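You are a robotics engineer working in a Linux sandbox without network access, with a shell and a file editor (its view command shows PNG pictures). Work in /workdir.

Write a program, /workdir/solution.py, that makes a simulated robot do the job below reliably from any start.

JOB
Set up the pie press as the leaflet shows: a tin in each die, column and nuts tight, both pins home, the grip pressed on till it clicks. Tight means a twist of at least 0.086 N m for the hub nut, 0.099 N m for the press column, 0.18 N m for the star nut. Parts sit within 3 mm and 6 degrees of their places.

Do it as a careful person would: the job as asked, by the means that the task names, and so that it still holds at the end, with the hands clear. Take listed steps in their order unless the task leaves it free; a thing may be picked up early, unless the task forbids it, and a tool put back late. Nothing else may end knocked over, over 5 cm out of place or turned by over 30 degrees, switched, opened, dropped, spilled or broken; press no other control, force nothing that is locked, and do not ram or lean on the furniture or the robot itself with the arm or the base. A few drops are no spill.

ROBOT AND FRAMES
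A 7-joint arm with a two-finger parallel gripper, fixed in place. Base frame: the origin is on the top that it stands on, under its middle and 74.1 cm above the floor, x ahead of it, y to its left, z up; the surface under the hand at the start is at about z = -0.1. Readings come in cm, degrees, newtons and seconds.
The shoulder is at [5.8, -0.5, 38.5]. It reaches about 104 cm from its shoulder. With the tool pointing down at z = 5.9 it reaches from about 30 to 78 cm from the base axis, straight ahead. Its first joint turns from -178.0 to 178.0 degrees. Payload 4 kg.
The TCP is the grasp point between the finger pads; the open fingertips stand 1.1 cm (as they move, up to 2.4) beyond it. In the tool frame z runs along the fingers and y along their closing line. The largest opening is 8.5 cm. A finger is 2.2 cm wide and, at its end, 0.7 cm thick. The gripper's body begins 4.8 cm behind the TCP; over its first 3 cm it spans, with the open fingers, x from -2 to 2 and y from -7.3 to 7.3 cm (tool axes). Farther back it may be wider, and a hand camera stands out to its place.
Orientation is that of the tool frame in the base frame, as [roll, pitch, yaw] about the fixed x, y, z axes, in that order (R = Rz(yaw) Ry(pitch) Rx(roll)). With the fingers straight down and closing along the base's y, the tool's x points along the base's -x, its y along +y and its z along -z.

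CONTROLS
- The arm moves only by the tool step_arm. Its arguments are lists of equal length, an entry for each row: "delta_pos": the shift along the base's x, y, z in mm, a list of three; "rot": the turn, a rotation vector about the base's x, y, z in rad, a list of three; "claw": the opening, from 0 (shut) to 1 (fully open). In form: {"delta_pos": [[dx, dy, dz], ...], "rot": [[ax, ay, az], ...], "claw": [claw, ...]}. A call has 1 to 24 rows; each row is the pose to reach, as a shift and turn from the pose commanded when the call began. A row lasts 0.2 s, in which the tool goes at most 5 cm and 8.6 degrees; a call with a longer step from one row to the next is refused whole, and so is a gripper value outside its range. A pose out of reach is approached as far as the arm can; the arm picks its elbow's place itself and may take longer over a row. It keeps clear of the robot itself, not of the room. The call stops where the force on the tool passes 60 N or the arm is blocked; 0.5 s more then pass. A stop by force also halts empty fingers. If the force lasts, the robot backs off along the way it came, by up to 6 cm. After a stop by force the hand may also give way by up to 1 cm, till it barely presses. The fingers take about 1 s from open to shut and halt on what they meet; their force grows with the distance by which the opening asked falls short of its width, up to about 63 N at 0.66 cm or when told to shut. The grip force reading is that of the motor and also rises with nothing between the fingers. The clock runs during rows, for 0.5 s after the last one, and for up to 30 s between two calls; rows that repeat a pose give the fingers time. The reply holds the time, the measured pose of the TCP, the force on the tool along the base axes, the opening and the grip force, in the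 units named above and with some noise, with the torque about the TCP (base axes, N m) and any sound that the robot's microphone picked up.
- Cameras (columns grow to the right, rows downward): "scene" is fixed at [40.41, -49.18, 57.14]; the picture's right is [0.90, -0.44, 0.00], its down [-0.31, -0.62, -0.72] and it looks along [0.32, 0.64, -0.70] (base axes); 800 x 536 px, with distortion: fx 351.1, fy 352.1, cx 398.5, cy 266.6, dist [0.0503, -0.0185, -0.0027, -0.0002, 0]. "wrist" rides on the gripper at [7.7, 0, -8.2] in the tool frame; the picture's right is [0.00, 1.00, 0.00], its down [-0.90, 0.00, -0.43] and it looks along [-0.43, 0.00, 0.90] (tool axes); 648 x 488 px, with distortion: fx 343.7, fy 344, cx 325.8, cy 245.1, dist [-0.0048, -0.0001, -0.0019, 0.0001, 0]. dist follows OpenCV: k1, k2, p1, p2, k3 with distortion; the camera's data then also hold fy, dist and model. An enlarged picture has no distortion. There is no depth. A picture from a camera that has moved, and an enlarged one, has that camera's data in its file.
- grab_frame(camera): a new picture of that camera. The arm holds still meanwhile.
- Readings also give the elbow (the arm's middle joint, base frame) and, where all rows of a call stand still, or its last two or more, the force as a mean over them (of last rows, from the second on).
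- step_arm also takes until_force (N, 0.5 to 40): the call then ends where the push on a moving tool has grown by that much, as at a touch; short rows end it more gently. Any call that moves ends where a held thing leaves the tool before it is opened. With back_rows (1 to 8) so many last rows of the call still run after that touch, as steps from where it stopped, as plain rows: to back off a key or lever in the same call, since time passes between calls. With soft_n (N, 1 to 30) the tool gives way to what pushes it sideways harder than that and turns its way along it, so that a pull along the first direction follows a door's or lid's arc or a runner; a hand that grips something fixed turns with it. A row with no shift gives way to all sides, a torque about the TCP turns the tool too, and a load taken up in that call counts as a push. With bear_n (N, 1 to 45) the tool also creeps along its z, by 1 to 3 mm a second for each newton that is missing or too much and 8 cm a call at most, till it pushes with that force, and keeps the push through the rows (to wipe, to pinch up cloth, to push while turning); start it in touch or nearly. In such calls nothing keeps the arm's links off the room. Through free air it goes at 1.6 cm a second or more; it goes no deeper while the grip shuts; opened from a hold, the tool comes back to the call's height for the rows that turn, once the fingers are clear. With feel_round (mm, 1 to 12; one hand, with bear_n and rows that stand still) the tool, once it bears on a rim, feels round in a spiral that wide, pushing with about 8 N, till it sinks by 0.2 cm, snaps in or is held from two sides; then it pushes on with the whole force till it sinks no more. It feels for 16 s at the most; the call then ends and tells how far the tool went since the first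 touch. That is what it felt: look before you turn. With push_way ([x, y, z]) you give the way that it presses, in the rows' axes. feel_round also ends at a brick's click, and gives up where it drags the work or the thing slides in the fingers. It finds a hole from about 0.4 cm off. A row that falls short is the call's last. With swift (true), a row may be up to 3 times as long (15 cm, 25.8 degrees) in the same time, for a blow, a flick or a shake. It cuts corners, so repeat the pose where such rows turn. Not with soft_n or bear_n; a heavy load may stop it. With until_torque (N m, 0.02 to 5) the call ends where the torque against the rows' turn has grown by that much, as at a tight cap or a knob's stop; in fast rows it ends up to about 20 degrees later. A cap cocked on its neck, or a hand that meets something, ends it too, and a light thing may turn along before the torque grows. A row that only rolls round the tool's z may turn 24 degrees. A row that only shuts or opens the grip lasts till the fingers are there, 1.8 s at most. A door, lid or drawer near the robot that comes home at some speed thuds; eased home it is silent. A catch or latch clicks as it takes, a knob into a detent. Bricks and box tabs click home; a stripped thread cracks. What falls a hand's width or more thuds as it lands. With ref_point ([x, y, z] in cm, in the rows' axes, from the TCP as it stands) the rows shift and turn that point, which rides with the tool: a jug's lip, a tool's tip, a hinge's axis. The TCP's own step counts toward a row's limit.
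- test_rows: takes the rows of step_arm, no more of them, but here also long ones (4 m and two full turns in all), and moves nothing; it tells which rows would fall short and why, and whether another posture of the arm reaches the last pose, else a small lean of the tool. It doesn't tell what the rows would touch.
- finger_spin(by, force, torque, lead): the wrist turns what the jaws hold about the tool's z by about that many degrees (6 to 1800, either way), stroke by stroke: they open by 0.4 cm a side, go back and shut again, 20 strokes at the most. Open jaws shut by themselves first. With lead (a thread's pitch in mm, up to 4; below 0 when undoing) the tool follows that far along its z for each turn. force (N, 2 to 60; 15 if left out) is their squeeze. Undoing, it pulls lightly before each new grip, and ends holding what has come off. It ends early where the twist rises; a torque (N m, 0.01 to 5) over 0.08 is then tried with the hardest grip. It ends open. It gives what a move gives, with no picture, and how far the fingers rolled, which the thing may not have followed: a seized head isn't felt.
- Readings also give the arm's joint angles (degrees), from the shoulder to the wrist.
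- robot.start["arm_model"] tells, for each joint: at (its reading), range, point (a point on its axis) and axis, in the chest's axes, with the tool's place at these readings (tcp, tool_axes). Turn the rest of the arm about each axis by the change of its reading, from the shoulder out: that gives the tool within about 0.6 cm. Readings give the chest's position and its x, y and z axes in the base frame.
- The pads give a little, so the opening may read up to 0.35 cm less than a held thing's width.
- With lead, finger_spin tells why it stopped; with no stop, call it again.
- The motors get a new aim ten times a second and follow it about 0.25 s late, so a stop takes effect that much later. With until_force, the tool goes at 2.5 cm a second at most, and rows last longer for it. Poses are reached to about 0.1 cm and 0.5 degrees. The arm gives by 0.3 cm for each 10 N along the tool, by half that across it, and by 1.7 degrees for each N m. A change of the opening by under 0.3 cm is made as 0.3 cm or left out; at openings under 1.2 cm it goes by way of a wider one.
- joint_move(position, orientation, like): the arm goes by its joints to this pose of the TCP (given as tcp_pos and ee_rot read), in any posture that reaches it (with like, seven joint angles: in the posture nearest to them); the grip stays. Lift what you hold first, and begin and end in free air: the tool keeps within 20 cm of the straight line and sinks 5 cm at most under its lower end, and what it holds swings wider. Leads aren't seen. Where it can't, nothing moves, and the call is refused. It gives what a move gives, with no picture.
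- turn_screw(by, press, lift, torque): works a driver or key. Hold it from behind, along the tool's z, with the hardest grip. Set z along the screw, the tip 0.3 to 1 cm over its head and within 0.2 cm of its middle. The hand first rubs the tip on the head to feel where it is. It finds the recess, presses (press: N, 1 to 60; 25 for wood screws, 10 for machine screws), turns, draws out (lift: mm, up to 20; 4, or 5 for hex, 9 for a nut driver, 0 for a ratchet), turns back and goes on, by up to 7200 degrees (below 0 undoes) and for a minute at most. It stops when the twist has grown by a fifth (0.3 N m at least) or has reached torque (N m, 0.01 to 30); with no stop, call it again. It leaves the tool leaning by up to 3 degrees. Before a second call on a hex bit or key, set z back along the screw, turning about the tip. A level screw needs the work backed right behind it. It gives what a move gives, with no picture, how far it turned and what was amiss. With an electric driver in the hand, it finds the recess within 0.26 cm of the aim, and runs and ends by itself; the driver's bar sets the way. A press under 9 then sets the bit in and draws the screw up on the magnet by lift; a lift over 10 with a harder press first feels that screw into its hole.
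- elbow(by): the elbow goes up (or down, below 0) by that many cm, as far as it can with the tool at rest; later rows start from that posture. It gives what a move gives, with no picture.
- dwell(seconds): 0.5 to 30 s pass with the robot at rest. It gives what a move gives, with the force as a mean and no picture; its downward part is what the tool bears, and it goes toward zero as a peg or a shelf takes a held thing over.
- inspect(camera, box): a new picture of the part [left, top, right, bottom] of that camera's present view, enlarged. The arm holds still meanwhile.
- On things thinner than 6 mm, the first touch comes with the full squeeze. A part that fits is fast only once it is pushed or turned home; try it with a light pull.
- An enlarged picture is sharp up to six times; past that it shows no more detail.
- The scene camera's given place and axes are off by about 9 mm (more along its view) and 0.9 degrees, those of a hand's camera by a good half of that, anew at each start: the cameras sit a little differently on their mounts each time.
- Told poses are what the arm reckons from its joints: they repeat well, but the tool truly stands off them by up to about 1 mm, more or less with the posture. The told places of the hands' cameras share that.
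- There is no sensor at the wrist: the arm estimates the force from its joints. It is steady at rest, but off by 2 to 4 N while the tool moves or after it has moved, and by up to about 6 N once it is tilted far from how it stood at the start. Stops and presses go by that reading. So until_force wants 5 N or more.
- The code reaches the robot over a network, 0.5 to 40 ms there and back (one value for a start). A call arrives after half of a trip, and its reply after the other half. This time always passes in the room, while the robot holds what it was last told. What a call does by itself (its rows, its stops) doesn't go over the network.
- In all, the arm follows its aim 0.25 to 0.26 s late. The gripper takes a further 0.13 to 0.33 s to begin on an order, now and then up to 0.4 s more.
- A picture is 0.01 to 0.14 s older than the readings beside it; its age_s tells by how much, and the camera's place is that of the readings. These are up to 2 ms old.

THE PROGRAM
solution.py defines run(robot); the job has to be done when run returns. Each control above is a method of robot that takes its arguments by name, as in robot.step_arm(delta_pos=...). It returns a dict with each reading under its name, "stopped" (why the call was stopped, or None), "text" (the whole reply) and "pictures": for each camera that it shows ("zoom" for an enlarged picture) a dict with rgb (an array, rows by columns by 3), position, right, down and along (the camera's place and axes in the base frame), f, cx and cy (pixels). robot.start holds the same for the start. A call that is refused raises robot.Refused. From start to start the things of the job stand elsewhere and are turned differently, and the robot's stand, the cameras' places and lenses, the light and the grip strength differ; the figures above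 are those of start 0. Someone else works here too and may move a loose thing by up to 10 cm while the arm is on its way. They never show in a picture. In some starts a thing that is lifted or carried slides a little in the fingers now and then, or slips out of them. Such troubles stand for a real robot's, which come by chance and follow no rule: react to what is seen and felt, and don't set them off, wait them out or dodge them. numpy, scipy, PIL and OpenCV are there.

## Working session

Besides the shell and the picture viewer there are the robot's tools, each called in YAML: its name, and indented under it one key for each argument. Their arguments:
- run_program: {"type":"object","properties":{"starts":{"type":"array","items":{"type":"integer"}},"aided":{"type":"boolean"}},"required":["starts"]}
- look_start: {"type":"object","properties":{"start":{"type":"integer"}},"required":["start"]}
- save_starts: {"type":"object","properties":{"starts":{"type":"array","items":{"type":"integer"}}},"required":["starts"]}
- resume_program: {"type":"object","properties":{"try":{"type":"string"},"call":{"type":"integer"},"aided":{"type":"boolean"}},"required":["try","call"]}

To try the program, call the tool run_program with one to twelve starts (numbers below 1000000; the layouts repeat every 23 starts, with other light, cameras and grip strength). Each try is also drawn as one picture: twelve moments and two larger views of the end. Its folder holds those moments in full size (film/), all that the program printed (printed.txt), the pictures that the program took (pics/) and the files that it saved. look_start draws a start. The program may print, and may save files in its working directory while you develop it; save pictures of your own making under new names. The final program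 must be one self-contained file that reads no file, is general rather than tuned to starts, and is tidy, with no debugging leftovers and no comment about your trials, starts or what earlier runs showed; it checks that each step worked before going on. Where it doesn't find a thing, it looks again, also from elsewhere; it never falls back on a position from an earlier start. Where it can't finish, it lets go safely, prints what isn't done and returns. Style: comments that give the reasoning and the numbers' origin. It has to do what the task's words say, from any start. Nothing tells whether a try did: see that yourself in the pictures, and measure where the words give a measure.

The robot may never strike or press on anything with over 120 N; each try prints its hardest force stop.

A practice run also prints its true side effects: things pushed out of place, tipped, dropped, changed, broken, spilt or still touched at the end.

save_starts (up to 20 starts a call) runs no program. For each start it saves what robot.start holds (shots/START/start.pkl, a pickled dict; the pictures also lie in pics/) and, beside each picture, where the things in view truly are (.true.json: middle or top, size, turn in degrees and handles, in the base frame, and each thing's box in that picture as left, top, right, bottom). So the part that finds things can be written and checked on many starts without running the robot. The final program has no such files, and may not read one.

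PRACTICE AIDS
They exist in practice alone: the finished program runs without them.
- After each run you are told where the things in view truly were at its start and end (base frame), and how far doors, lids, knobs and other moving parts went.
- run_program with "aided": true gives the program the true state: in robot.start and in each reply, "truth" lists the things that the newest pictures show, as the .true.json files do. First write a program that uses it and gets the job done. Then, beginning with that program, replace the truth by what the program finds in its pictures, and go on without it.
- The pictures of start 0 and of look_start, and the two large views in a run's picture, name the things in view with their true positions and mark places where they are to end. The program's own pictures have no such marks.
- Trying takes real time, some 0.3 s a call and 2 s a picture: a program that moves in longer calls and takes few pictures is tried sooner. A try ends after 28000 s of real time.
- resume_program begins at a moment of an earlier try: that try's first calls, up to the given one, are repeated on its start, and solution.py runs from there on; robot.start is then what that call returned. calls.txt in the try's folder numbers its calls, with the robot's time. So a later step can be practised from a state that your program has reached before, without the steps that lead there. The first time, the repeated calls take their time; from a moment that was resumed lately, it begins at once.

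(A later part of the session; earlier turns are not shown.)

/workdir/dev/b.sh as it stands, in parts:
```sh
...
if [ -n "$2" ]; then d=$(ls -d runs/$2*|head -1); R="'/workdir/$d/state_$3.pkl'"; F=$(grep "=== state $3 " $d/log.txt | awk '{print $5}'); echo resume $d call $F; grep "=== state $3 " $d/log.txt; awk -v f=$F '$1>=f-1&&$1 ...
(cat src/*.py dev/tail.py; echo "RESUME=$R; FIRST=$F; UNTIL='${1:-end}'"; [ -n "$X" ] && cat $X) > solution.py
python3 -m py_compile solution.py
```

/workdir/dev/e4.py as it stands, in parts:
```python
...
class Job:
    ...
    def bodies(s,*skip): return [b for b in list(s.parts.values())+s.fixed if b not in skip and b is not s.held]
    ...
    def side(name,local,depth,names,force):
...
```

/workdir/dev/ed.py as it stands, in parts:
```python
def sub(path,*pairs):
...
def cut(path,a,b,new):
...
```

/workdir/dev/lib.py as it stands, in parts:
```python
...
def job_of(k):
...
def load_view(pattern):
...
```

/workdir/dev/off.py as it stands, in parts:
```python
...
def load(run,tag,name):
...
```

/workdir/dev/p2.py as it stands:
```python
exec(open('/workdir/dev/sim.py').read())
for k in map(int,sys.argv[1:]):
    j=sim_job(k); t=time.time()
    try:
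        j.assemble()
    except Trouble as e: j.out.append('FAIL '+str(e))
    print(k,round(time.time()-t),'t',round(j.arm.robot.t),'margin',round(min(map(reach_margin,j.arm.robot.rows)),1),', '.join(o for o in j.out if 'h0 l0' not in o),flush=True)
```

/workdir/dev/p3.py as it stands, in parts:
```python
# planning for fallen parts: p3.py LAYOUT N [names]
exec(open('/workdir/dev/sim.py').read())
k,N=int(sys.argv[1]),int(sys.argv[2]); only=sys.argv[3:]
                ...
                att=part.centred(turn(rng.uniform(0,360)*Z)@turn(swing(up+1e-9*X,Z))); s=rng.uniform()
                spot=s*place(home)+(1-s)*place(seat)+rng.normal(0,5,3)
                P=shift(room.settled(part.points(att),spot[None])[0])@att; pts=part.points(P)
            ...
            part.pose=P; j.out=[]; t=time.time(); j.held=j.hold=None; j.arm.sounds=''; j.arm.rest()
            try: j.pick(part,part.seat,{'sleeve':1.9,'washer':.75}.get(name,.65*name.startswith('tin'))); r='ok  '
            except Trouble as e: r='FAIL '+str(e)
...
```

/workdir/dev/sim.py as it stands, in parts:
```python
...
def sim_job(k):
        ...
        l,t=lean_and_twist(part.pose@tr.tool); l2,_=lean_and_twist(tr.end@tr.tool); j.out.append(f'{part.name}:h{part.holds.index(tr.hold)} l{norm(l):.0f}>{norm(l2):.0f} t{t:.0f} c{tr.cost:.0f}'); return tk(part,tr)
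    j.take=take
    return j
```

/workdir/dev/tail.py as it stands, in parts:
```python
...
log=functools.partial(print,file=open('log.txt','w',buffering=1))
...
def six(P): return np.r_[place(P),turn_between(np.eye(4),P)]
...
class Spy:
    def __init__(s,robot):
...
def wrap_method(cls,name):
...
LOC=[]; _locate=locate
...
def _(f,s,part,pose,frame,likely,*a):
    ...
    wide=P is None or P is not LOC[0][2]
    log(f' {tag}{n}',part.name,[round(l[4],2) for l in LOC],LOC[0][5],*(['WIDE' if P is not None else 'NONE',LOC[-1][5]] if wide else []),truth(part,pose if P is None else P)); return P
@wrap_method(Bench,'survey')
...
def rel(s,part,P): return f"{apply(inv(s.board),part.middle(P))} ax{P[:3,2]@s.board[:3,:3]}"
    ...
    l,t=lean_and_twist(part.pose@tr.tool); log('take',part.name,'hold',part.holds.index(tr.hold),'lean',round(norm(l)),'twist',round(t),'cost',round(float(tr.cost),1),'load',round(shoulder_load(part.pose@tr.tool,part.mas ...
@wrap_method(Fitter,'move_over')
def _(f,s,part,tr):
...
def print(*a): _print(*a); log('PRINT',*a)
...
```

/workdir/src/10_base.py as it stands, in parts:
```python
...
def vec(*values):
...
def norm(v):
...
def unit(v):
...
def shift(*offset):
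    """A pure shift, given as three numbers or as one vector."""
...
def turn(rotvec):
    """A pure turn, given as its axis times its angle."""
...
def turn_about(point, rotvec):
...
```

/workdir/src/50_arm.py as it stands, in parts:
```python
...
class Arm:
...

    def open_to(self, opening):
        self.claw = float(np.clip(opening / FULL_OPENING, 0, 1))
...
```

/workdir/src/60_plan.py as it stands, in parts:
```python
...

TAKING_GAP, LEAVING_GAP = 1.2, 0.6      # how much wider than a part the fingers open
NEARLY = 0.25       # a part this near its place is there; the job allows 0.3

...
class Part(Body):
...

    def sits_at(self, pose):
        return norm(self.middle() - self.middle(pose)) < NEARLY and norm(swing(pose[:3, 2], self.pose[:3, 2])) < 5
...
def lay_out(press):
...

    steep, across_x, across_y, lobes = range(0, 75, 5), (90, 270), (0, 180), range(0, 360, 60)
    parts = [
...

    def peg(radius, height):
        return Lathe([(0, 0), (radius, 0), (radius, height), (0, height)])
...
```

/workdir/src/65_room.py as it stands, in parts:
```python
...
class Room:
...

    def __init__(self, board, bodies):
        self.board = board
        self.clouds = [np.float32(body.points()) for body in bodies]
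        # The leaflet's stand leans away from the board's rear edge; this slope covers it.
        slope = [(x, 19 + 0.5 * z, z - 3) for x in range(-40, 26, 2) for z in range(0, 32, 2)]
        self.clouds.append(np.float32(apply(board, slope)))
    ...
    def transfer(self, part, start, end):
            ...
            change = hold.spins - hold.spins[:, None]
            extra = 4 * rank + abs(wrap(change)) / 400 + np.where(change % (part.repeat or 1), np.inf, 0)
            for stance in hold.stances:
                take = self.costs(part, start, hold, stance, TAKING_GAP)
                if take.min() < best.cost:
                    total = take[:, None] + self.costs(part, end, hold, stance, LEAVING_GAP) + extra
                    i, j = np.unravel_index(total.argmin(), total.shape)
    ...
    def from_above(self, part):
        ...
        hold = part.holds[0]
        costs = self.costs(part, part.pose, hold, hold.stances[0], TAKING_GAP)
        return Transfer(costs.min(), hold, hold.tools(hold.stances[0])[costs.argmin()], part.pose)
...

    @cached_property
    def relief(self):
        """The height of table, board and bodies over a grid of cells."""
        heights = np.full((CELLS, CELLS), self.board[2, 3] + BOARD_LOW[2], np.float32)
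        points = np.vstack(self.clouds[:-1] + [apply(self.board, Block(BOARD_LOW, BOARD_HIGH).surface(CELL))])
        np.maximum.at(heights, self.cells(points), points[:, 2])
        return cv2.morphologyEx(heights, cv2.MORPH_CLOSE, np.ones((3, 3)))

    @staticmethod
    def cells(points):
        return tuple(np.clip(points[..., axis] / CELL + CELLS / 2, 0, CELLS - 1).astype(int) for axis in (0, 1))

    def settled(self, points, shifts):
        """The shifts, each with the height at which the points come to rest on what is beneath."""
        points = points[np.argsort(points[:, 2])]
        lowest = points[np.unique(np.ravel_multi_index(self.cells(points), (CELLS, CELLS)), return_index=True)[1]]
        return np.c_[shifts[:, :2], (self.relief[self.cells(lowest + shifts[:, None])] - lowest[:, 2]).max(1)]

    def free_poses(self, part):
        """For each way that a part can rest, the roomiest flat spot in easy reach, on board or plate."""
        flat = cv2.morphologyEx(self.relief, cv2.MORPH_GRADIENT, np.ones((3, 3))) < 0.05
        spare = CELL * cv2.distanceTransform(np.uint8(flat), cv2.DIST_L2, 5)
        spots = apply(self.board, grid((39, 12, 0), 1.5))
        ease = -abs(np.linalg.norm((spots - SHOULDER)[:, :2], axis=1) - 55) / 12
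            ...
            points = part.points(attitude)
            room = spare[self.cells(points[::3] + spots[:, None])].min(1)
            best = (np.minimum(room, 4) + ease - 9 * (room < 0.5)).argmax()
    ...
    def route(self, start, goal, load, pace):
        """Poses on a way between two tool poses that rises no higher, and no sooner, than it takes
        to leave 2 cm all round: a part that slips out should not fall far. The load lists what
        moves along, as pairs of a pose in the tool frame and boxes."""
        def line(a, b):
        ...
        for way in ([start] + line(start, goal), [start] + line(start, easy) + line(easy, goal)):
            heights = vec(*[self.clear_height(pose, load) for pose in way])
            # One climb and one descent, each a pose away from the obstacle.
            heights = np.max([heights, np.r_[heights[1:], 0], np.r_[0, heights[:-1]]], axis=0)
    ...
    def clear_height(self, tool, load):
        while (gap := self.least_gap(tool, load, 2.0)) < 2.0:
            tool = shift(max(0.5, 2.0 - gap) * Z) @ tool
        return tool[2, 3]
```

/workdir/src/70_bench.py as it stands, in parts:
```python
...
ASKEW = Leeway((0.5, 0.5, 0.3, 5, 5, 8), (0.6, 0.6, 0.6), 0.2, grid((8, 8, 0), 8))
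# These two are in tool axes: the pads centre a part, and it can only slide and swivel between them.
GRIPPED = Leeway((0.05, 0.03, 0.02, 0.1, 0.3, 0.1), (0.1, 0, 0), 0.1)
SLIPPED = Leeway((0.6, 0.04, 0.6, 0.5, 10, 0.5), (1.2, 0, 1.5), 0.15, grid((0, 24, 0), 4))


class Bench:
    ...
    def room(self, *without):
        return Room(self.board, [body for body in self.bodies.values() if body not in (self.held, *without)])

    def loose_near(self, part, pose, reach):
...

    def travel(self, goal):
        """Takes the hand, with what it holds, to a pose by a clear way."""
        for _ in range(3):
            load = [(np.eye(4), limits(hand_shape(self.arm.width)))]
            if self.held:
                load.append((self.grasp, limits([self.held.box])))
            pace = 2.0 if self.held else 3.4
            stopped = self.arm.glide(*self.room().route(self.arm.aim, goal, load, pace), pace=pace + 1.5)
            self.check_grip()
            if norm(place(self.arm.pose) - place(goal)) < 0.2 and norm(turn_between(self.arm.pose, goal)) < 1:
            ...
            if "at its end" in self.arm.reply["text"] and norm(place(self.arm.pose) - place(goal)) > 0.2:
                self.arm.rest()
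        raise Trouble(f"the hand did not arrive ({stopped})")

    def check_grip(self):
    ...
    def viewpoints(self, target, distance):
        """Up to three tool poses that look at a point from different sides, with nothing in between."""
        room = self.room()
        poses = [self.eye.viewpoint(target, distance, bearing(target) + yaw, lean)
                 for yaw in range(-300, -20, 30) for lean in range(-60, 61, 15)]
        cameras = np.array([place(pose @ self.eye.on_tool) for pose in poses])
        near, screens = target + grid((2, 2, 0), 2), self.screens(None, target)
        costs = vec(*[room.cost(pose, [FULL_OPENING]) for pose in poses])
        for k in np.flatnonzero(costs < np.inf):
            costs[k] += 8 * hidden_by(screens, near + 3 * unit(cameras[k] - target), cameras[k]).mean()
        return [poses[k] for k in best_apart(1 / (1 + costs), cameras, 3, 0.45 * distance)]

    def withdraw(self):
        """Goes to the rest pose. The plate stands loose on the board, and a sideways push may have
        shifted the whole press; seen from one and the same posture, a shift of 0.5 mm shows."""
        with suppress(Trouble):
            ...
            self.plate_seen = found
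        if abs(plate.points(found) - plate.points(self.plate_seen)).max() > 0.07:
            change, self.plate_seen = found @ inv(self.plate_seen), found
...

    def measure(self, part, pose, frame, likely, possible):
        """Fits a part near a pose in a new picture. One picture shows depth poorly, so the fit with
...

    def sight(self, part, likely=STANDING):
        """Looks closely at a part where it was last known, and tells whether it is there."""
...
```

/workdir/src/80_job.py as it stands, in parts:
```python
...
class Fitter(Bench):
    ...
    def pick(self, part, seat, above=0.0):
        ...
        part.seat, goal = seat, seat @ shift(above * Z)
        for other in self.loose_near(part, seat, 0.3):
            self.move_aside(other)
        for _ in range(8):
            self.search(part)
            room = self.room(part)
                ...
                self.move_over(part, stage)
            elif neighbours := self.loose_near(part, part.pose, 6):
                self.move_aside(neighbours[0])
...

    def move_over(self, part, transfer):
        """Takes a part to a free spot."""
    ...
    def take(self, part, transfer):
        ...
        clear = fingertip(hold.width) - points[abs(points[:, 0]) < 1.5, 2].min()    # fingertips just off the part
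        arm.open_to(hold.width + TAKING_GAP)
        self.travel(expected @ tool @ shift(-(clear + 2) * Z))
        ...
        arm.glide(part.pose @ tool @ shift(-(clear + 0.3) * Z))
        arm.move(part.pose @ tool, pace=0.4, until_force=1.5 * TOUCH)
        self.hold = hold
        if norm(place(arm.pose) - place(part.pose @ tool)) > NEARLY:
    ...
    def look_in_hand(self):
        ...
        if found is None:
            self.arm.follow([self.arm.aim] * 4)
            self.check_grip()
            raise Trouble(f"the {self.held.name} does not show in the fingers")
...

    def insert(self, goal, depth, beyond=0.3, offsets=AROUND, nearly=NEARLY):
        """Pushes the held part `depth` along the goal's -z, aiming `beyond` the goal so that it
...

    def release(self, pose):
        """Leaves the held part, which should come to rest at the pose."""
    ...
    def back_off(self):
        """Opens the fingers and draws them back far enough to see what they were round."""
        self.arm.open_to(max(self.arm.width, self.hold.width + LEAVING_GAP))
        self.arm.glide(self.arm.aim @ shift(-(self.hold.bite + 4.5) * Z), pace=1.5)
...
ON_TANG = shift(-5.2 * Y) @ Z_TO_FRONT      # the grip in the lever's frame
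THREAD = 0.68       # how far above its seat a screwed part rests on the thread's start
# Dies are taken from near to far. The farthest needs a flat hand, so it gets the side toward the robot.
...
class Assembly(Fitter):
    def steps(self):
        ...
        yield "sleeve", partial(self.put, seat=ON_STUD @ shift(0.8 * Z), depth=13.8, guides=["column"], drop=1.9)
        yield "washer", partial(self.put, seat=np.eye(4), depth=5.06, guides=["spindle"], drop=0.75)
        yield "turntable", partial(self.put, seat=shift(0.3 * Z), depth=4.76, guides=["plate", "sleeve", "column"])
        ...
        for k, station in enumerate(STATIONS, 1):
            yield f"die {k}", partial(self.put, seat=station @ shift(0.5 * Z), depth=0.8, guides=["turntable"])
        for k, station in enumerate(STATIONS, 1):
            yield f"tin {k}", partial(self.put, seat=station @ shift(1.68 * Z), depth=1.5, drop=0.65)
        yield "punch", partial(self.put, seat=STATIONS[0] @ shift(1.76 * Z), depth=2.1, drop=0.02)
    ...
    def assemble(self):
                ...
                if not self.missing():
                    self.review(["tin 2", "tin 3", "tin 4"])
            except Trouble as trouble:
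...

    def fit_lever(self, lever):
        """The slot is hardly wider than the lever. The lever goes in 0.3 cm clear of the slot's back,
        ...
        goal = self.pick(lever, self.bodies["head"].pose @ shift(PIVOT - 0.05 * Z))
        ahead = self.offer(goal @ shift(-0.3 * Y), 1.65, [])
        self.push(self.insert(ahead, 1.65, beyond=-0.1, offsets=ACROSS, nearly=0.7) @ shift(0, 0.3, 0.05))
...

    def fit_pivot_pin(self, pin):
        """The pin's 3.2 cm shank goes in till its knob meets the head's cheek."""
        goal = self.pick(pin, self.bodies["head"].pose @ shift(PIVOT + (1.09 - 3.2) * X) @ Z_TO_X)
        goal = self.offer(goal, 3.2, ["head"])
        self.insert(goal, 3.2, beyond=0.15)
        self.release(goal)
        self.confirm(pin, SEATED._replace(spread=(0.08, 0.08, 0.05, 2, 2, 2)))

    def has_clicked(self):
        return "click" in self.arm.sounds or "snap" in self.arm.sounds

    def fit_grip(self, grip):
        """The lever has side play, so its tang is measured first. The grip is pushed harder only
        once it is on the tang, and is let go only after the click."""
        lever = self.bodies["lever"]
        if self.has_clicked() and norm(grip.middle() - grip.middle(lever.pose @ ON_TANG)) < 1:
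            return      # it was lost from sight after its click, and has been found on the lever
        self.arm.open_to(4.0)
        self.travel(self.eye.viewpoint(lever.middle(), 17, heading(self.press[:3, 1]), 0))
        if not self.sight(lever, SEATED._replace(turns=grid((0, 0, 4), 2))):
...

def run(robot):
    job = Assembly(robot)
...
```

View /workdir/tmp/v.png

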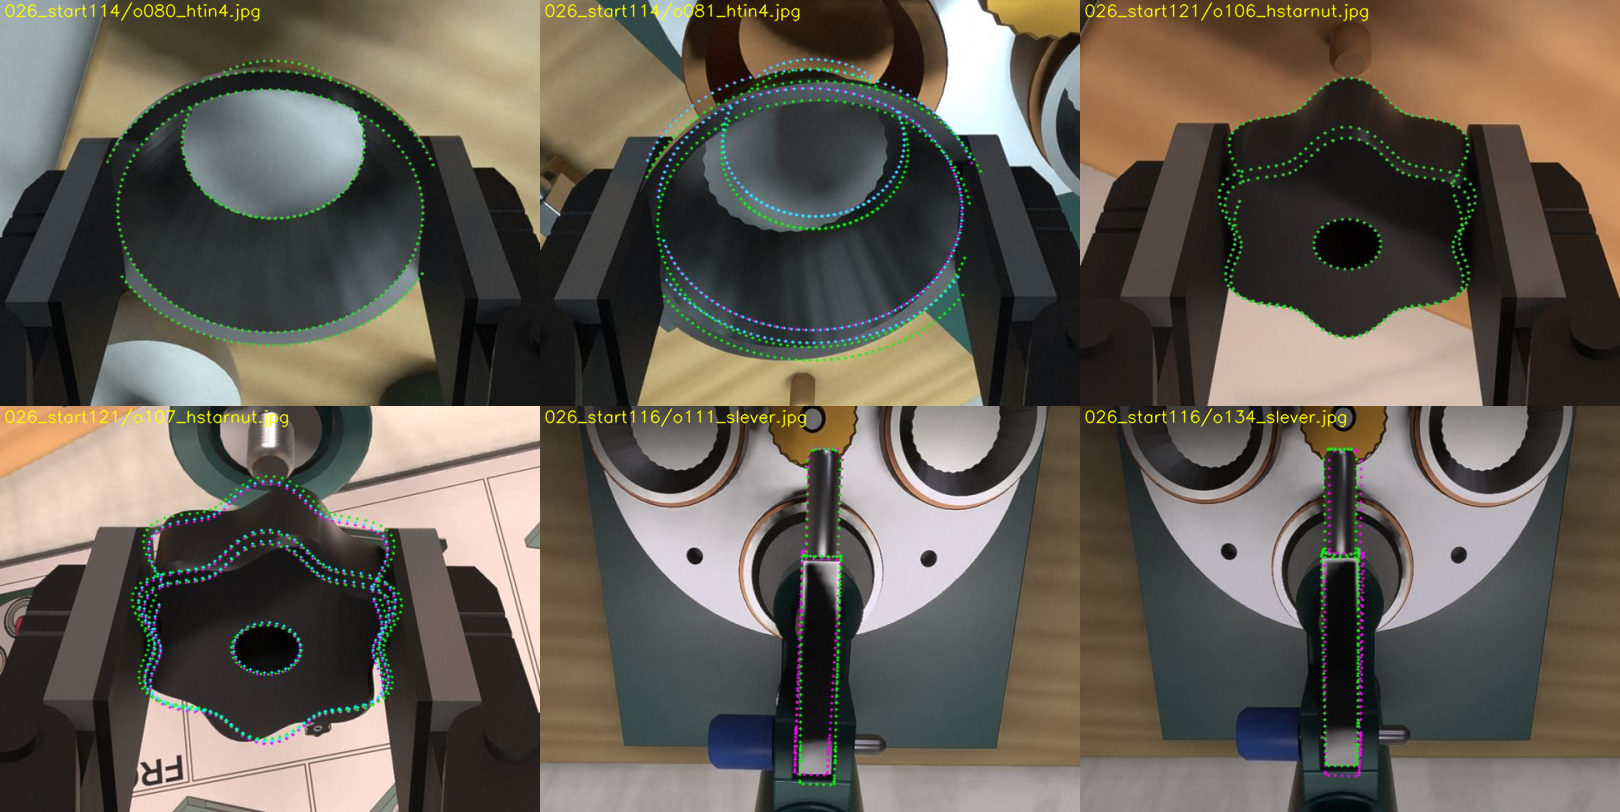

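```bash
cd /workdir && ls runs/026_start119/pics | head -4; ls runs/026_start119/film | head -30 | tr '\n' ' '; cat > tmp/a.py <<'EOF'
exec(open('/workdir/dev/lib.py').read())
ims=[]
for k in (1,2,12):
    j=job_of(k); p=j.arm.robot.start['pictures']['scene']; C=camera_pose(p)
    xs,ys=np.meshgrid(np.arange(-80,80,.25),np.arange(60,-40,-.25))
    w=apply(inv(C)@j.board,np.dstack([xs,ys,xs*0+BOARD-1.5])).reshape(-1,3)
    js=json.load(open(f'/workdir/shots/{k}/pics/000_scene.json'))
    K=np.array([[p['f'],0,p['cx']],[0,p.get('fy',p['f']),p['cy']],[0,0,1]]); uv=cv2.projectPoints(w,np.zeros(3),np.zeros(3),K,np.array(p.get('dist',js.get('dist'))))[0].reshape(*xs.shape,2).astype('f')
    im=cv2.remap(p['rgb'],uv[...,0],uv[...,1],1)[...,::-1].copy()
    for x in range(-80,80,10):
        for y in range(-40,60,10): cv2.circle(im,((x+80)*4,(60-y)*4),3 if x==y==0 else 1,(0,0,255),-1)
    ims.append(im); print(k,apply(inv(j.board),[0,0,0]))
ims.append(cv2.resize(p['rgb'][100:350,250:650,::-1],(640,400)))
cv2.imwrite('v.png',np.vstack([np.hstack(ims[:2]),np.hstack(ims[2:])]))
EOF
python3 tmp/a.py
```

```text
000_scene.json
000_scene.png
000_wrist.json
000_wrist.png
00_0s.png 01_28s.png 02_52s.png 03_191s.png 04_239s.png 05_300s.png 06_461s.png 07_607s.png 08_758s.png 09_941s.png 10_1206s.png 11_1419s.png 1 [47.96 39.6  -2.45]
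2 [48.81 41.36 -2.75]
12 [48.72 42.71 -2.95]
```

View /workdir/tmp/v.png

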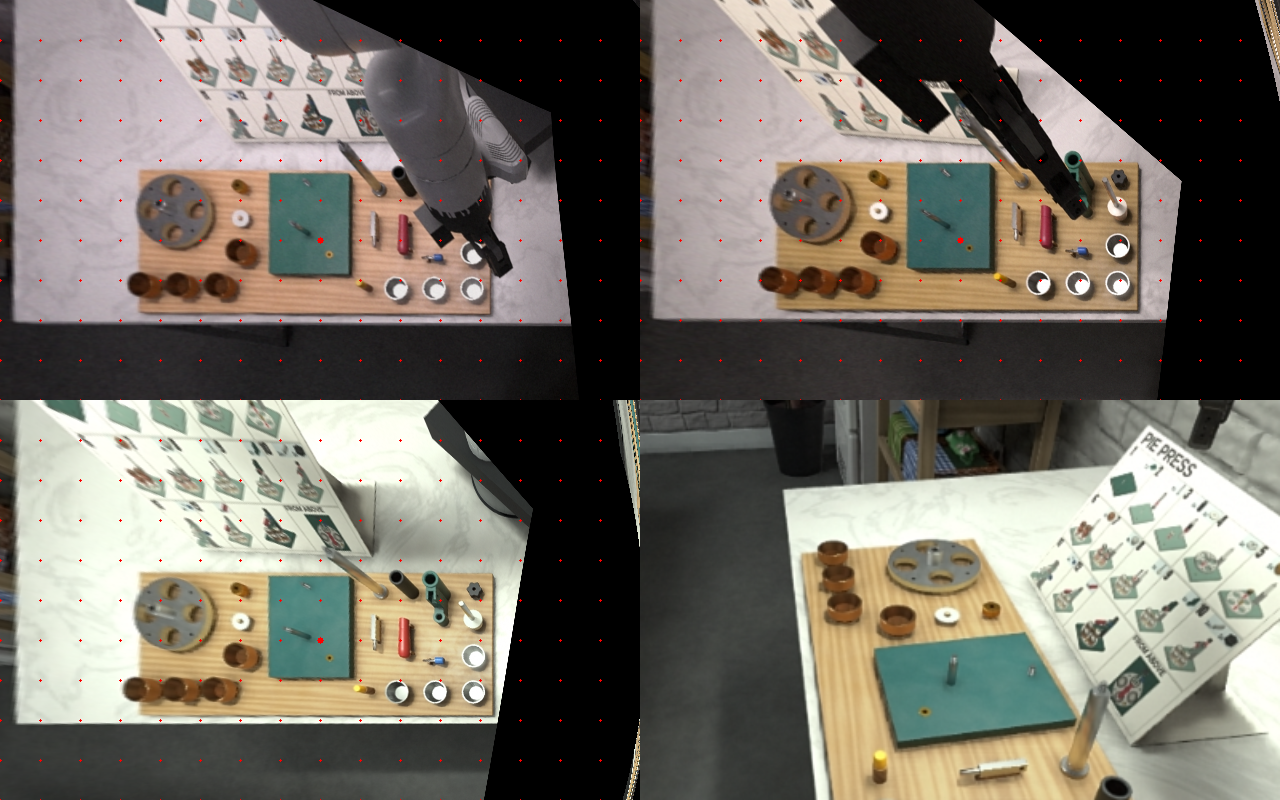

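```bash
cd /workdir && ls shots | tr '\n' ' '; cat > tmp/a.py <<'EOF'
exec(open('/workdir/dev/lib.py').read())
ims=[]
for d in sorted(glob.glob('/workdir/runs/02[56]*')):
    st,_=pickle.load(open(d+'/state_survey.pkl','rb')); B=st['board']
    fs=[f for f in sorted(glob.glob(d+'/pics/*.json')) if 'zoom' in f][:7]
    xs,ys=np.meshgrid(np.arange(-45,35,.25),np.arange(36,8,-.25)); out=np.zeros((*xs.shape,3),np.uint8)
    for f in fs[:1]:
        p=json.load(open(f)); 
        if not ims: print(p)
        C=camera_pose(p)@st['mount']; w=apply(inv(C)@B,np.dstack([xs,ys,xs*0+BOARD-1.5]))
        uv=np.float32(w[...,:2]/w[...,2:]*p['f']+[p['cx'],p['cy']])
        out=cv2.remap(cv2.imread(f[:-4]+'png') if os.path.exists(f[:-4]+'png') else cv2.imread(f[:-4]+'jpg'),uv[...,0],uv[...,1],1)
    for x in range(-40,35,10):
        for y in (20,25,30): cv2.circle(out,((x+45)*4,(36-y)*4),2 if x==0 else 1,(0,0,255),-1)
    ims.append(out)
while len(ims)%4: ims.append(ims[0]*0)
cv2.imwrite('v.png',np.vstack([np.hstack(ims[i:i+4]) for i in range(0,len(ims),4)]))
EOF
python3 tmp/a.py
```

```text
0 1 10 11 12 13 14 15 16 17 18 19 2 20 21 22 26 4 5 6 7 8 9 {'position': [54.87, 12.88, 45.05], 'right': [1.0, 0.0013, 0.0014], 'down': [0.0006, -0.9028, 0.4301], 'along': [0.0018, -0.4301, -0.9028], 'f': 340.4, 'cx': 325.8, 'cy': 243.2, 'age_s': 0.044}
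```

View /workdir/tmp/v.png

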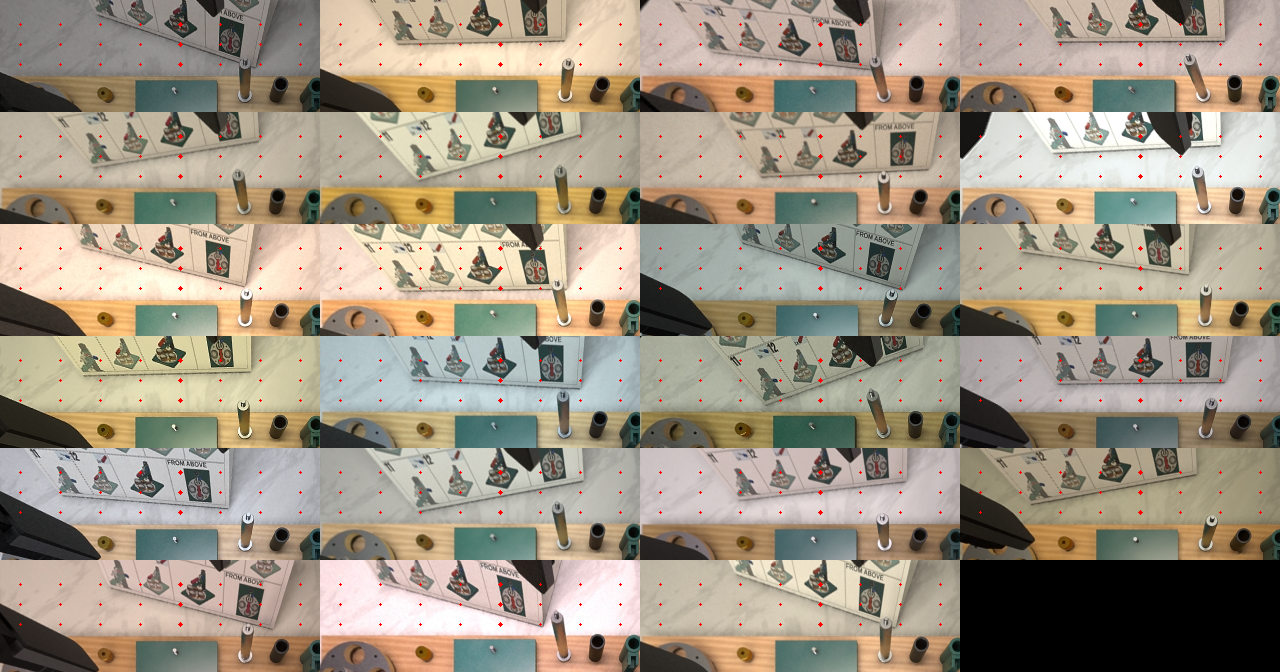

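```bash
cd /workdir && cat > tmp/e.py <<'EOF'
exec(open('/workdir/dev/ed.py').read())
# ---- bench
cut('src/70_bench.py','    def measure(','    def sight(','''    def measure(self, part, pose, frame, *leeways):
        """Fits a part near a pose in a new picture; None if it isn't there. One picture shows depth
        poorly, so each wider leeway has to give a clearly better match than those before it."""
        view = self.eye.look_at(part.points(pose), 1.0)
        others = self.screens(part, part.middle(pose))
        best, to_beat = None, SEEN
        for leeway in leeways:
            found, quality = locate(view, part.shape, pose, others, frame, leeway)
            if quality > to_beat:
                best, to_beat = found, quality
            # The lever is seen edge on, where a wrong height and slope can match better by chance.
            to_beat += CLEARLY * (2.5 if part.shape is LEVER else 1)
            if to_beat > 0.88:      # hardly any fit matches better than that
                break
        return best

''')
sub('src/70_bench.py','''# These two are in tool axes: the pads centre a part, and it can only slide and swivel between them.
''','''# These are in tool axes: the pads centre a part, and mostly it only slides and swivels between them.
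''','''grid((0, 24, 0), 4))
''','''grid((0, 24, 0), 4))
TWISTED = Leeway((0.6, 0.3, 0.6, 10, 10, 15), (0.6, 0.3, 0.6), 0.15, grid((10, 10, 20), 10))
''','''        return Room(self.board, [body for body in self.bodies.values() if body not in (self.held, *without)])
''','''        # The leaflet's stand begins 3 to 14 cm behind the board, and behind any part that has fallen there.
        rear = max(BOARD_HIGH[1], *(body.points(inv(self.board) @ body.pose)[:, 1].max()
                                    for body in self.bodies.values())) + 3
        return Room(self.board, rear, [body for body in self.bodies.values() if body not in (self.held, *without)])
''','''            load = [(np.eye(4), limits(hand_shape(self.arm.width)))]
            if self.held:
                load.append((self.grasp, limits([self.held.box])))
            pace = 2.0 if self.held else 3.4
            stopped = self.arm.glide(*self.room().route(self.arm.aim, goal, load, pace), pace=pace + 1.5)
''','''            pace = 2.0 if self.held else 3.4
            stopped = self.arm.glide(*self.room().route(self.arm.aim, goal, self.load(), pace), pace=pace + 1.5)
''','''    def travel(self, goal):
''','''    def load(self):
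        """What moves with the tool, as pairs of a pose in its frame and boxes."""
        hand = [(np.eye(4), limits(hand_shape(self.arm.width)))]
        return hand + [(self.grasp, limits([self.held.box]))] if self.held else hand

    def travel(self, goal):
''','''        room = self.room()
        poses = [self.eye.viewpoint(target, distance, bearing(target) + yaw, lean)
                 for yaw in range(-300, -20, 30) for lean in range(-60, 61, 15)]
''','''        room, load = self.room(), self.load()
        poses = [self.eye.viewpoint(target, distance + more, bearing(target) + yaw, lean)
                 for yaw in range(-300, -20, 30) for lean in range(-60, 61, 15) for more in (0, 7)]
''','''        costs = vec(*[room.cost(pose, [FULL_OPENING]) for pose in poses])
        for k in np.flatnonzero(costs < np.inf):
            costs[k] += 8 * hidden_by(screens, near + 3 * unit(cameras[k] - target), cameras[k]).mean()
''','''        costs = vec(*[room.cost(pose, [self.arm.width]) for pose in poses])
        for k in np.flatnonzero(costs < np.inf):
            ray = cameras[k] - target
            costs[k] += norm(ray) / 5 + 8 * hidden_by(screens, near + 3 * unit(ray), cameras[k]).mean()
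            if room.least_gap(poses[k], load, 3.0) < 3.0:
                costs[k] = np.inf
''','''        shifted the whole press; seen from one and the same posture, a shift of 0.5 mm shows."""''','''        shifted the whole press; seen from one and the same posture, a shift of 1.5 mm shows."""''',
'''        self.arm.rest()
        plate = self.bodies["plate"]''','''        self.arm.rest()
        self.arm.wait()
        plate = self.bodies["plate"]''','.max() > 0.07:','.max() > 0.15:','            self.arm.follow([self.arm.aim] * 4)\n','            self.arm.wait()\n')
sub('src/50_arm.py','''    def open_to(self''','''    def wait(self):
        self.follow([self.aim] * 4)

    def open_to(self''')
# ---- room
sub('src/65_room.py','def __init__(self, board, bodies):','def __init__(self, board, rear, bodies):',
'''        # The leaflet's stand leans away from the board's rear edge; this slope covers it.
        slope = [(x, 19 + 0.5 * z, z - 3) for x in range(-40, 26, 2) for z in range(0, 32, 2)]''',
'''        # The leaflet's stand leans away from the board; this slope covers it wherever it stands.
        slope = [(x, rear + 0.5 * z, z - 3) for x in range(-36, 30, 2) for z in range(0, 32, 2)]''',
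'take = self.costs(part, start, hold, stance, TAKING_GAP)','take = self.costs(part, start, hold, stance, part.gap(hold))',
'hold.stances[0], TAKING_GAP)','hold.stances[0], part.gap(hold))',
'extra = 4 * rank + abs','extra = 3 * rank ** 0.5 + abs',
'''        to leave 2 cm all round: a part that slips out should not fall far. The load lists what
        moves along, as pairs of a pose in the tool frame and boxes."""''','''        to leave 2 cm all round the load: a part that slips out should not fall far."""''',
'''            heights = vec(*[self.clear_height(pose, load) for pose in way])
''','''            if len(load) > 1:
                way = [shift(min(0, start[2, 3] - pose[2, 3]) * Z) @ pose for pose in way[:-1]] + [goal]
            heights = vec(*[self.clear_height(pose, load) for pose in way])
''','''    def free_poses(self, part):
        """For each way that a part can rest, the roomiest flat spot in easy reach, on board or plate."""
        flat = cv2.morphologyEx(self.relief, cv2.MORPH_GRADIENT, np.ones((3, 3))) < 0.05
        spare = CELL * cv2.distanceTransform(np.uint8(flat), cv2.DIST_L2, 5)
''','''    @cached_property
    def spare(self):
        """How far the ground is flat round each cell."""
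        flat = cv2.morphologyEx(self.relief, cv2.MORPH_GRADIENT, np.ones((3, 3))) < 0.05
        return CELL * cv2.distanceTransform(np.uint8(flat), cv2.DIST_L2, 5)

    def way_out(self, part):
        """The level shift, never uphill and not toward the table's edge, that gives a part most room."""
        points, best = part.points(), (-np.inf, None)
        for angle in range(0, 360, 15):
            for way in np.arange(0.5, 7, 0.5)[:, None] * turn(angle * Z)[:3, 0]:
                if (self.settled(points, way[None])[0, 2] > self.settled(points, 0 * way[None])[0, 2] + 0.1
                        or apply(inv(self.board), part.middle() + way)[1] < BOARD_LOW[1] + 3):
                    break
                merit = np.minimum(self.spare[self.cells(points + way)], 3).mean() - 0.05 * norm(way)
                if merit > best[0] and norm(way) > 1.2:
                    best = merit, way
        return best[1]

    def free_poses(self, part):
        """For each way that a part can rest, the roomiest flat spot in easy reach, on board or plate."""
''','room = spare[self','room = self.spare[self',
'''        while (gap := self.least_gap(tool, load, 2.0)) < 2.0:
            tool = shift(max(0.5, 2.0 - gap) * Z) @ tool
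        return tool[2, 3]
''','''        """The lowest height, not under the tool's own, to which the load can come down from above."""
        rise = 20.0     # the press is 17 cm high
        while rise > 0 and (gap := self.least_gap(shift(rise * Z) @ tool, load, 7.0)) > 2.3:
            rise -= gap - 2.0
        return tool[2, 3] + max(rise, 0)
''')
# ---- parts
sub('src/60_plan.py','''TAKING_GAP, LEAVING_GAP = 1.2, 0.6      # how much wider than a part the fingers open
NEARLY''','''GAP = 0.6           # how much wider than a part the fingers open at the least
NEARLY''','''    def sits_at(self''','''    def gap(self, hold):
        """Where the board presents a part, there is room to open the fingers wider."""
        return 2 * GAP if hold is self.holds[0] else GAP

    def sits_at(self''')
cut('src/60_plan.py','    steep, across_x','    def peg(','''    def along(axis, places, width, bites, **options):
        return [Hold(where * axis, width, bite, **options) for bite in bites for where in places]

    steep, across_x, across_y, lobes = range(0, 75, 5), (90, 270), (0, 180), range(0, 360, 60)
    parts = [
        Part("column", COLUMN, at(16, 11.5), [Z, (1, 0, -0.05)],
             [Hold(11.6 * Z, 2.19, 1.7, [0])] + along(Z, (7.5, 5, 10, 2.5, 12), 2.19, [0.6]), mass=0.4),
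        Part("sleeve", SLEEVE, at(23.5, 11.5), [Z, X, -Z],
             [Hold(5.6 * Z, 3.15, 0.5, [0])] + along(Z, (4, 2.2, 5.4, 0.8), 3.15, [0.7])
             + [Hold(3.1 * Z, 6.2, 0.6, [0], endwise=True)]),
        Part("washer", WASHER, at(-17, 4, 0.8), [Z],
             [Hold(0.15 * Z, 4.0, 0.7, [0]), Hold(0.15 * Z, 4.0, 0.06, [0])], squeeze=0.5),
        Part("turntable", TURNTABLE, at(-32.5, 5.5, 0.8), [Z], along(Z, [2.7], 2.96, (0.85, 0.3), leans=steep),
             repeat=90, mass=0.6),
        Part("hub nut", HUB_NUT, at(-17, 11.5), [Z, X, -Z],
             [Hold(1.2 * Z, 2.95, 0.9, [0, 10])] + along(Z, [1.2], 2.95, (0.4, -0.15))
             + [Hold(0.9 * Z, 1.8, 0.5, [0], endwise=True)]),
        Part("index pin", INDEX_PIN, at(13.5, -12.5, 0.2), [X],
             [Hold(3.4 * Z, 1.6, 0.75), Hold(3.5 * Z, 1.6, 0.2), Hold(3.25 * Z, 1.6, -0.05, [45]),
              Hold(2.1 * Z, 4.2, 0.6, [0], endwise=True), Hold(1.1 * Z, 0.6, 0.3)]),
        Part("punch", PUNCH, at(39, 4), [Z, (1, 0, -0.225)],
             [Hold(8 * Z, 1.2, 1.5, [0, 10, 20])] + along(Z, (5, 6.5, 8.5), 1.2, [0.5]) + [Hold(2.4 * Z, 4.25, 0.8)]),
        Part("head", HEAD, at(31, 11), [Z, (1, 0.06, 0), (-1, 0.06, 0), (0, 0.73, -0.68), (0, 0.13, -1)],
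             [Hold((0, -3.1, 4.4), 2.18, 1.4, [0, 10, 20, 30], across_x), Hold((0, -3.2, 2.5), 2.18, 0, spins=across_x),
              Hold((0, -1.25, 4.4), 6.09, 0.6, spins=across_y), Hold(3.2 * Z, 3.58, 0.8, spins=across_x),
              Hold((0, -0.9, 3.19), 6.37, 0.8, [0], endwise=True), Hold((0, -6.4, 1.17), 2.33, 0.8, [0], endwise=True)],
             repeat=360),
        Part("lever", LEVER, at(15.5, 4.5, 1.5), [Z, X, -X, -Y],
             [Hold(-2.6 * Y, 0.99, 0.5, [0], across_x)] + along(-Y, (3.2, 4.2, 1), 0.99, (0.2, -0.25), spins=across_x)
             + along(-Y, (3.2, 4.2, 1), 1.4, (0.35, 0, -0.55), spins=[0], endwise=True)
             + [Hold(-6.6 * Y, 0.79, 0.3, spins=across_x), Hold(-6.6 * Y, 0.79, 0.3, spins=[0], endwise=True)],
             repeat=360),
        Part("star nut", STAR_NUT, at(39, 11.5), [Z, Y, -Z],
             [Hold(1.2 * Z, 3.3, 0.85, [0, 5, 10, 15], lobes)] + along(Z, [1.1], 3.3, (0.4, -0.15), spins=lobes)
             + along(Z, [1.1], 3.5, (0.4, -0.15), spins=range(30, 360, 60))
             + [Hold(0.89 * Z, 1.78, 0.5, [0], endwise=True)], repeat=60),
        Part("pivot pin", PIVOT_PIN, at(26.8, -5.5, 1.6) @ Z_TO_X, [X],
             [Hold(4.9 * Z, 1.6, 0.7, [90]), Hold(4.9 * Z, 1.6, 0.4), Hold(4.1 * Z, 1.6, 0.35),
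              Hold(2.5 * Z, 5.0, 0.6, [0], endwise=True), Hold(1.8 * Z, 0.6, 0.3)]),
        Part("grip", GRIP, at(22.57, 4.2, 1.76) @ Z_TO_FRONT, [(1, 0, 0.028)],
             [Hold(4.4 * Z, 2.3, 1.05, [90]), Hold(4.4 * Z, 2.3, 0.5), Hold(7.5 * Z, 2.55, 0.6),
              Hold(1.3 * Z, 2.1, 0.6)])]
    for k, spot in enumerate([(-16, -4.5), (-21, -12.5), (-30, -12.5), (-39, -12.5)], 1):
        parts.append(Part(f"die {k}", DIE, at(*spot), [Z, X, -Z],
                          [Hold(2.15 * Z, 5.75, 0.6, steep)] + along(Z, (2.0, 1.1), 5.75, [0.5])
                          + [Hold(1.35 * Z, 2.69, 0, [0], endwise=True)], mass=0.15))
    for k, spot in enumerate([(21, -13), (30, -13), (39, -13), (39, -4.5)], 1):
        # The thin tins are squeezed less; by how they are turned, the fingers halt at 4.85 to 5.1 cm.
        parts.append(Part(f"tin {k}", TIN, at(*spot), [Z, (1, 0, -0.1), -Z],
                          [Hold(2.1 * Z, 5.1, 1.0, [0]), Hold(2.1 * Z, 5.1, 0.45), Hold(2.1 * Z, 5.1, -1.05, [135])],
                          squeeze=0.58))

''')
sub('src/65_room.py','stance, LEAVING_GAP)','stance, GAP)')
# ---- job
cut('src/80_job.py','            elif neighbours := self','    def move_over(','''            elif not any(self.room(part, other).detour(part, goal).hold and self.move_aside(other)
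                         for other in self.loose_near(part, part.pose, 6)[:3]):
                self.drag_out(part)
        raise Trouble(f"the {part.name} can't be taken as it lies")

    def move_aside(self, part):
        """Takes a part to the handiest free spot, and tells whether there is a way to do so."""
        self.search(part)
        room = self.room(part)
        transfers = [room.transfer(part, part.pose, spot) for spot in room.free_poses(part)]
        best = min(transfers, key=lambda transfer: transfer.cost, default=Transfer())
        if best.hold:
            self.move_over(part, best)
        return bool(best.hold)

    def drag_out(self, part):
        """Where the fingers can't get round a part, their shut tips press on it and draw it into the open."""
        room, points = self.room(part), part.points()
        way = room.way_out(part)
        if way is None:
            raise Trouble(f"the {part.name} is caught on all sides")
        top = points[(points[:, 2] - 0.7 * np.linalg.norm((points - part.middle())[:, :2], axis=1)).argmax()]
        tools = [tool_pose(top, yaw, lean) @ shift(-fingertip(0) * Z)
                 for yaw in range(0, 360, 15) for lean in range(-60, 61, 15)]
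        costs = vec(*[room.cost(tool, [0]) + room.cost(shift(way) @ tool, [0]) for tool in tools])
        if costs.min() == np.inf:
            raise Trouble(f"the fingers can't get at the {part.name}")
        self.arm.open_to(0)
        self.travel(shift(2 * Z) @ tools[costs.argmin()])
        self.arm.slide(-2.6 * Z, pace=0.12, until_force=0.75 * TOUCH)
        self.arm.slide(way - 0.1 * Z, pace=0.4, until_force=1.5 * TOUCH)
        self.arm.slide(3 * Z, pace=1.0)
        part.lost_at = shift(way) @ part.pose

''')
sub('src/80_job.py','''        for other in self.loose_near(part, seat, 0.3):
            self.move_aside(other)
''','''        for other in self.loose_near(part, seat, 0.3):
            if not self.move_aside(other):
                raise Trouble(f"the {other.name} is in the way and can't be taken")
''','hold.width + TAKING_GAP','hold.width + part.gap(hold)','self.hold.width + LEAVING_GAP','self.hold.width + GAP',
'''        arm.move(part.pose @ tool, pace=0.4, until_force=1.5 * TOUCH)
''','''        # A washer that lies flat is so thin that the fingertips have to go right down onto the top.
        arm.move(part.pose @ tool @ shift(0.12 * (part.shape is WASHER) * Z), pace=0.4, until_force=1.5 * TOUCH)
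''','            self.arm.follow([self.arm.aim] * 4)\n','            self.arm.wait()\n',
'guides=["spindle"], drop=0.75)','guides=["spindle"], drop=0.85)','station @ shift(0.5 * Z), depth=0.8','station @ shift(0.43 * Z), depth=0.87','station @ shift(1.68 * Z), depth=1.5','station @ shift(1.65 * Z), depth=1.5',
'''["tin 2", "tin 3", "tin 4"]''','''["tin 2", "tin 3", "tin 4", "grip"]''',
'''THREAD = 0.68 ''','''IN_HEAD = shift(PIVOT + (1.09 - 3.2) * X) @ Z_TO_X      # the pivot pin, with its knob at the head's cheek
THREAD = 0.68 ''')
cut('src/80_job.py','    def insert(','    def release(','''    def try_insert(self, goal, depth, beyond, nearly=NEARLY):
        """Pushes the held part `depth` along the goal's -z, aiming `beyond` the goal so that it
        seats. Tells whether it went in; if not, it is drawn back."""
        self.arm.glide(goal @ shift((depth + 0.25) * Z) @ inv(self.grasp), pace=1.5)
        self.check_grip()
        self.push(goal @ shift(-beyond * Z))
        self.look_in_hand()
        if self.short_of(goal) < nearly:
            return True
        self.arm.slide(max(0.3, depth + 0.25 - self.short_of(goal)) * goal[:3, 2], pace=1.0)
        self.check_grip()
        return False

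    def insert(self, goal, depth, beyond=0.3, offsets=AROUND, nearly=NEARLY):
        """Tries the goal and then places a little to its side. Returns the one where the part went in."""
        for offset in offsets:
            if self.try_insert(goal @ shift(offset), depth, beyond, nearly):
                return goal @ shift(offset)
        raise Trouble(f"the {self.held.name} does not go in")

''')
cut('src/80_job.py','    def fit_lever(','        ahead = self.offer','''    def sight_head(self):
        """Even under a tight star nut the head can swivel about the column, with all that it carries."""
        head = self.bodies["head"]
        swivelled = Leeway((0.08, 0.08, 0.03, 0, 0, 4), (0.1, 0.1, 0), 0.1, grid((0, 0, 9), 1.5))
        found = self.measure(head, head.pose, head.pose, swivelled)
        if found is None:
            raise Trouble("the head does not show in its place")
        change = found @ inv(head.pose)
        for name in {"punch", "head", "lever", "pivot pin", "grip"}.intersection(self.fixed_to_press):
            self.bodies[name].pose = change @ self.bodies[name].pose

    def look_at_head(self):
        """Measures the head from above and in front, much as the hand stands for lever and grip."""
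        self.arm.open_to(5.0)
        self.travel(self.eye.viewpoint(apply(self.bodies["head"].pose, PIVOT - 3.5 * Y), 20,
                                       heading(self.press[:3, 1]), 0))
        self.sight_head()

    def square_head(self):
        """Each degree of swivel takes the punch 1.1 mm off its tin's middle. A pinch of the punch's
        guide, which is 2.8 cm wide, centres it again."""
        head, yaw = self.bodies["head"], heading(self.press[:3, 1])
        for allowed in (0.8, 1.1, 1.4, 1.7):
            self.look_at_head()
            swivel = wrap(heading(head.pose[:3, 1]) - yaw)
            if abs(swivel) < allowed:
                return
            tool = tool_pose(apply(head.pose @ turn(-swivel * Z), (0, -6.4, 1.5 + fingertip(2.8))), yaw)
            self.travel(shift(5.5 * Z) @ tool)
            self.arm.move(tool, pace=0.4, until_force=TOUCH)
            if norm(place(self.arm.pose) - place(tool)) < NEARLY:
                self.arm.open_to(2.6)
                self.arm.open_to(5.0)
            self.arm.glide(shift(5.5 * Z) @ tool, pace=1.5)
        raise Trouble("the head does not stay over the tin")

    def fit_lever(self, lever):
        """The slot is hardly wider than the lever. The lever goes in 0.3 cm clear of the slot's back,
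        so that only the sideways fit matters, and is then slid back till the cross holes meet."""
        self.look_at_head()
        goal = self.pick(lever, self.bodies["head"].pose @ shift(PIVOT - 0.05 * Z))
''')
cut('src/80_job.py','    def fit_pivot_pin(','    def has_clicked','''    def fit_pivot_pin(self, pin):
        """The pin's friction swivels the head away from it. That jams a pin which lags the head and
        frees one which leads, so the pin is offered 1.5 degrees ahead of the head as it then stands."""
        head = self.bodies["head"]
        in_head = inv(head.pose) @ self.pick(pin, head.pose @ IN_HEAD)
        for offset in [0 * X] + AROUND[:8]:
            self.bring(head.pose @ in_head @ shift(5.7 * Z))
            self.sight_head()
            pin.seat = head.pose @ turn_about(PIVOT, -1.5 * Z) @ in_head
            if self.try_insert(pin.seat @ shift(offset), 3.2, beyond=0.2):
                self.release(pin.seat)
                self.sight_head()
                pin.pose = pin.seat = head.pose @ in_head
                self.confirm(pin, SEATED._replace(spread=(0.08, 0.08, 0.05, 2, 2, 2)))
                return
        self.fixed_to_press.remove("lever")     # it may have shifted in its slot, so it is seated anew
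        raise Trouble("the pivot pin does not go in")

''')
cut('src/80_job.py','        if self.has_clicked() and norm(','def run(','''        if not (self.has_clicked() and norm(grip.middle() - grip.middle(lever.pose @ ON_TANG)) < 1):
            self.square_head()
            self.sight_lever()
            goal = self.offer(self.pick(grip, level(lever.pose) @ ON_TANG), 2.4, ["lever"])
            self.arm.sounds = ""
            self.click_home(self.insert(goal @ shift(1.2 * Z), 1.2, beyond=0.0) @ shift(-1.2 * Z))
        self.square_head()
        self.sight_lever()
        grip.pose = level(lever.pose) @ turn(2 * X) @ ON_TANG       # its weight sinks the lever onto the punch
        if not self.sight(grip, SEATED._replace(spread=(0.15, 0.15, 0.1, 1, 1, 2))):
            raise Trouble("the grip does not show on the lever")

    def click_home(self, goal):
        for force in (12, 18, 26, 34, 40):
            # The arm gives by 0.15 cm for each 10 N, so the aim has to lie that much deeper.
            self.push(goal @ shift(-(0.1 + 0.015 * force) * Z), force)
            if self.has_clicked():
                self.release(goal)
                return
            self.look_in_hand()
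        self.arm.slide(4 * goal[:3, 2], pace=0.5)
        raise Trouble("the grip did not click")


''')
sub('src/80_job.py','''    def has_clicked(self):''','''    def sight_lever(self):
        lever = self.bodies["lever"]
        side_play = Leeway((0.15, 0.05, 0.02, 0, 0, 3), (0.3, 0, 0), 0.1, grid((0, 0, 4.5), 1.5))
        found = self.measure(lever, lever.pose, lever.pose, side_play)
        if found is None:
            raise Trouble("the lever does not show in its place")
        lever.pose = found

    def has_clicked(self):''')
sub('dev/tail.py',"*(['WIDE' if P is not None else 'NONE',LOC[-1][5]] if wide else [])","*(['WIDE' if P is not None else 'NONE',next((l for l in LOC if l[2] is P),LOC[-1])[5]] if wide else [])",
"@wrap_method(Fitter,'move_over')","""@wrap_method(Fitter,'drag_out')
def _(f,s,part):
    log('NOTE drag',part.name,rel(s,part,part.pose),'call',s.arm.robot.n); return f()
@wrap_method(Assembly,'sight_head')
def _(f,s):
    f(); log('  head at',six(inv(s.press)@s.bodies['head'].pose),'board yaw',round(heading(s.press[:3,0]),1))
@wrap_method(Fitter,'move_over')""")
sub('dev/sim.py',"    j.take=take\n","""    j.take=take
    def search(part):
        if part.lost_at is not None:
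            j.out.append('drag'); part.pose=shift(j.room(part).settled(part.points(part.lost_at),np.zeros((1,3)))[0])@part.lost_at; part.lost_at=None
    j.search=search
""")
sub('dev/p3.py',"'washer':.75","'washer':.85","rng.normal(0,5,3)","rng.normal(0,4,3)")
EOF
python3 tmp/e.py && cat > tmp/a.py <<'EOF'
exec(open('/workdir/dev/lib.py').read())
_l=locate; Q=[]
def locate(*a):
    r=_l(*a); Q.append(round(r[1],2)); return r
for pat in('026_start114/v081*','026_start121/v107*'):
    v,P,j=load_view(pat); j.hold=j.held.holds[0]; j.check_grip=lambda:0; g=j.grasp; t=time.time(); del Q[:]
    j.look_in_hand(); print(pat,Q,six(j.grasp@inv(g)),time.time()-t)
for d in sorted(glob.glob('/workdir/runs/026*')):
    o=[]
    for f in sorted(glob.glob(d+'/v*fpivotpin*'))[:1]+sorted(glob.glob(d+'/v*spivotpin*'))[1:2]+sorted(glob.glob(d+'/v*slever*'))[-1:]:
        v,P,j=load_view(f[14:]); del Q[:]; T={t['name']:t for t in j.st['truth']}; h=j.bodies['head']; p0=h.pose
        try: j.sight_head()
        except Trouble: pass
        o.append(f"{Q} {six(inv(p0)@h.pose)[:3]} {six(inv(j.press)@h.pose)[5]:.1f}/{T.get('press head',dict(yaw=0))['yaw']-heading(j.press[:3,0]):.1f}")
    print(d[-3:],' | '.join(o))
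EOF
python3 tmp/a.py & python3 dev/p2.py 1 12; wait
```

```text
1 28 t 594 margin 1.5 turntable:h0 l55>55 t-2 c13, die 1:h0 l10>10 t106 c3, die 2:h0 l20>20 t3 c5, die 3:h0 l35>35 t-3 c11, die 4:h0 l55>55 t-0 c17, star nut:h0 l5>5 t40 c2
12 26 t 595 margin 1.0 turntable:h0 l55>55 t-3 c15, die 1:h0 l10>10 t135 c3, die 2:h0 l30>30 t2 c7, die 3:h0 l40>40 t6 c14, die 4:h0 l60>60 t-1 c21Traceback (most recent call last):
  File "/workdir/tmp/a.py", line 7, in <module>
    j.look_in_hand(); print(pat,Q,six(j.grasp@inv(g)),time.time()-t)
    ~~~~~~~~~~~~~~^^
  File "<string>", line 1518, in look_in_hand
  File "<string>", line 679, in wait
  File "<string>", line 647, in follow
AttributeError: 'Fake' object has no attribute 'step_arm'
```

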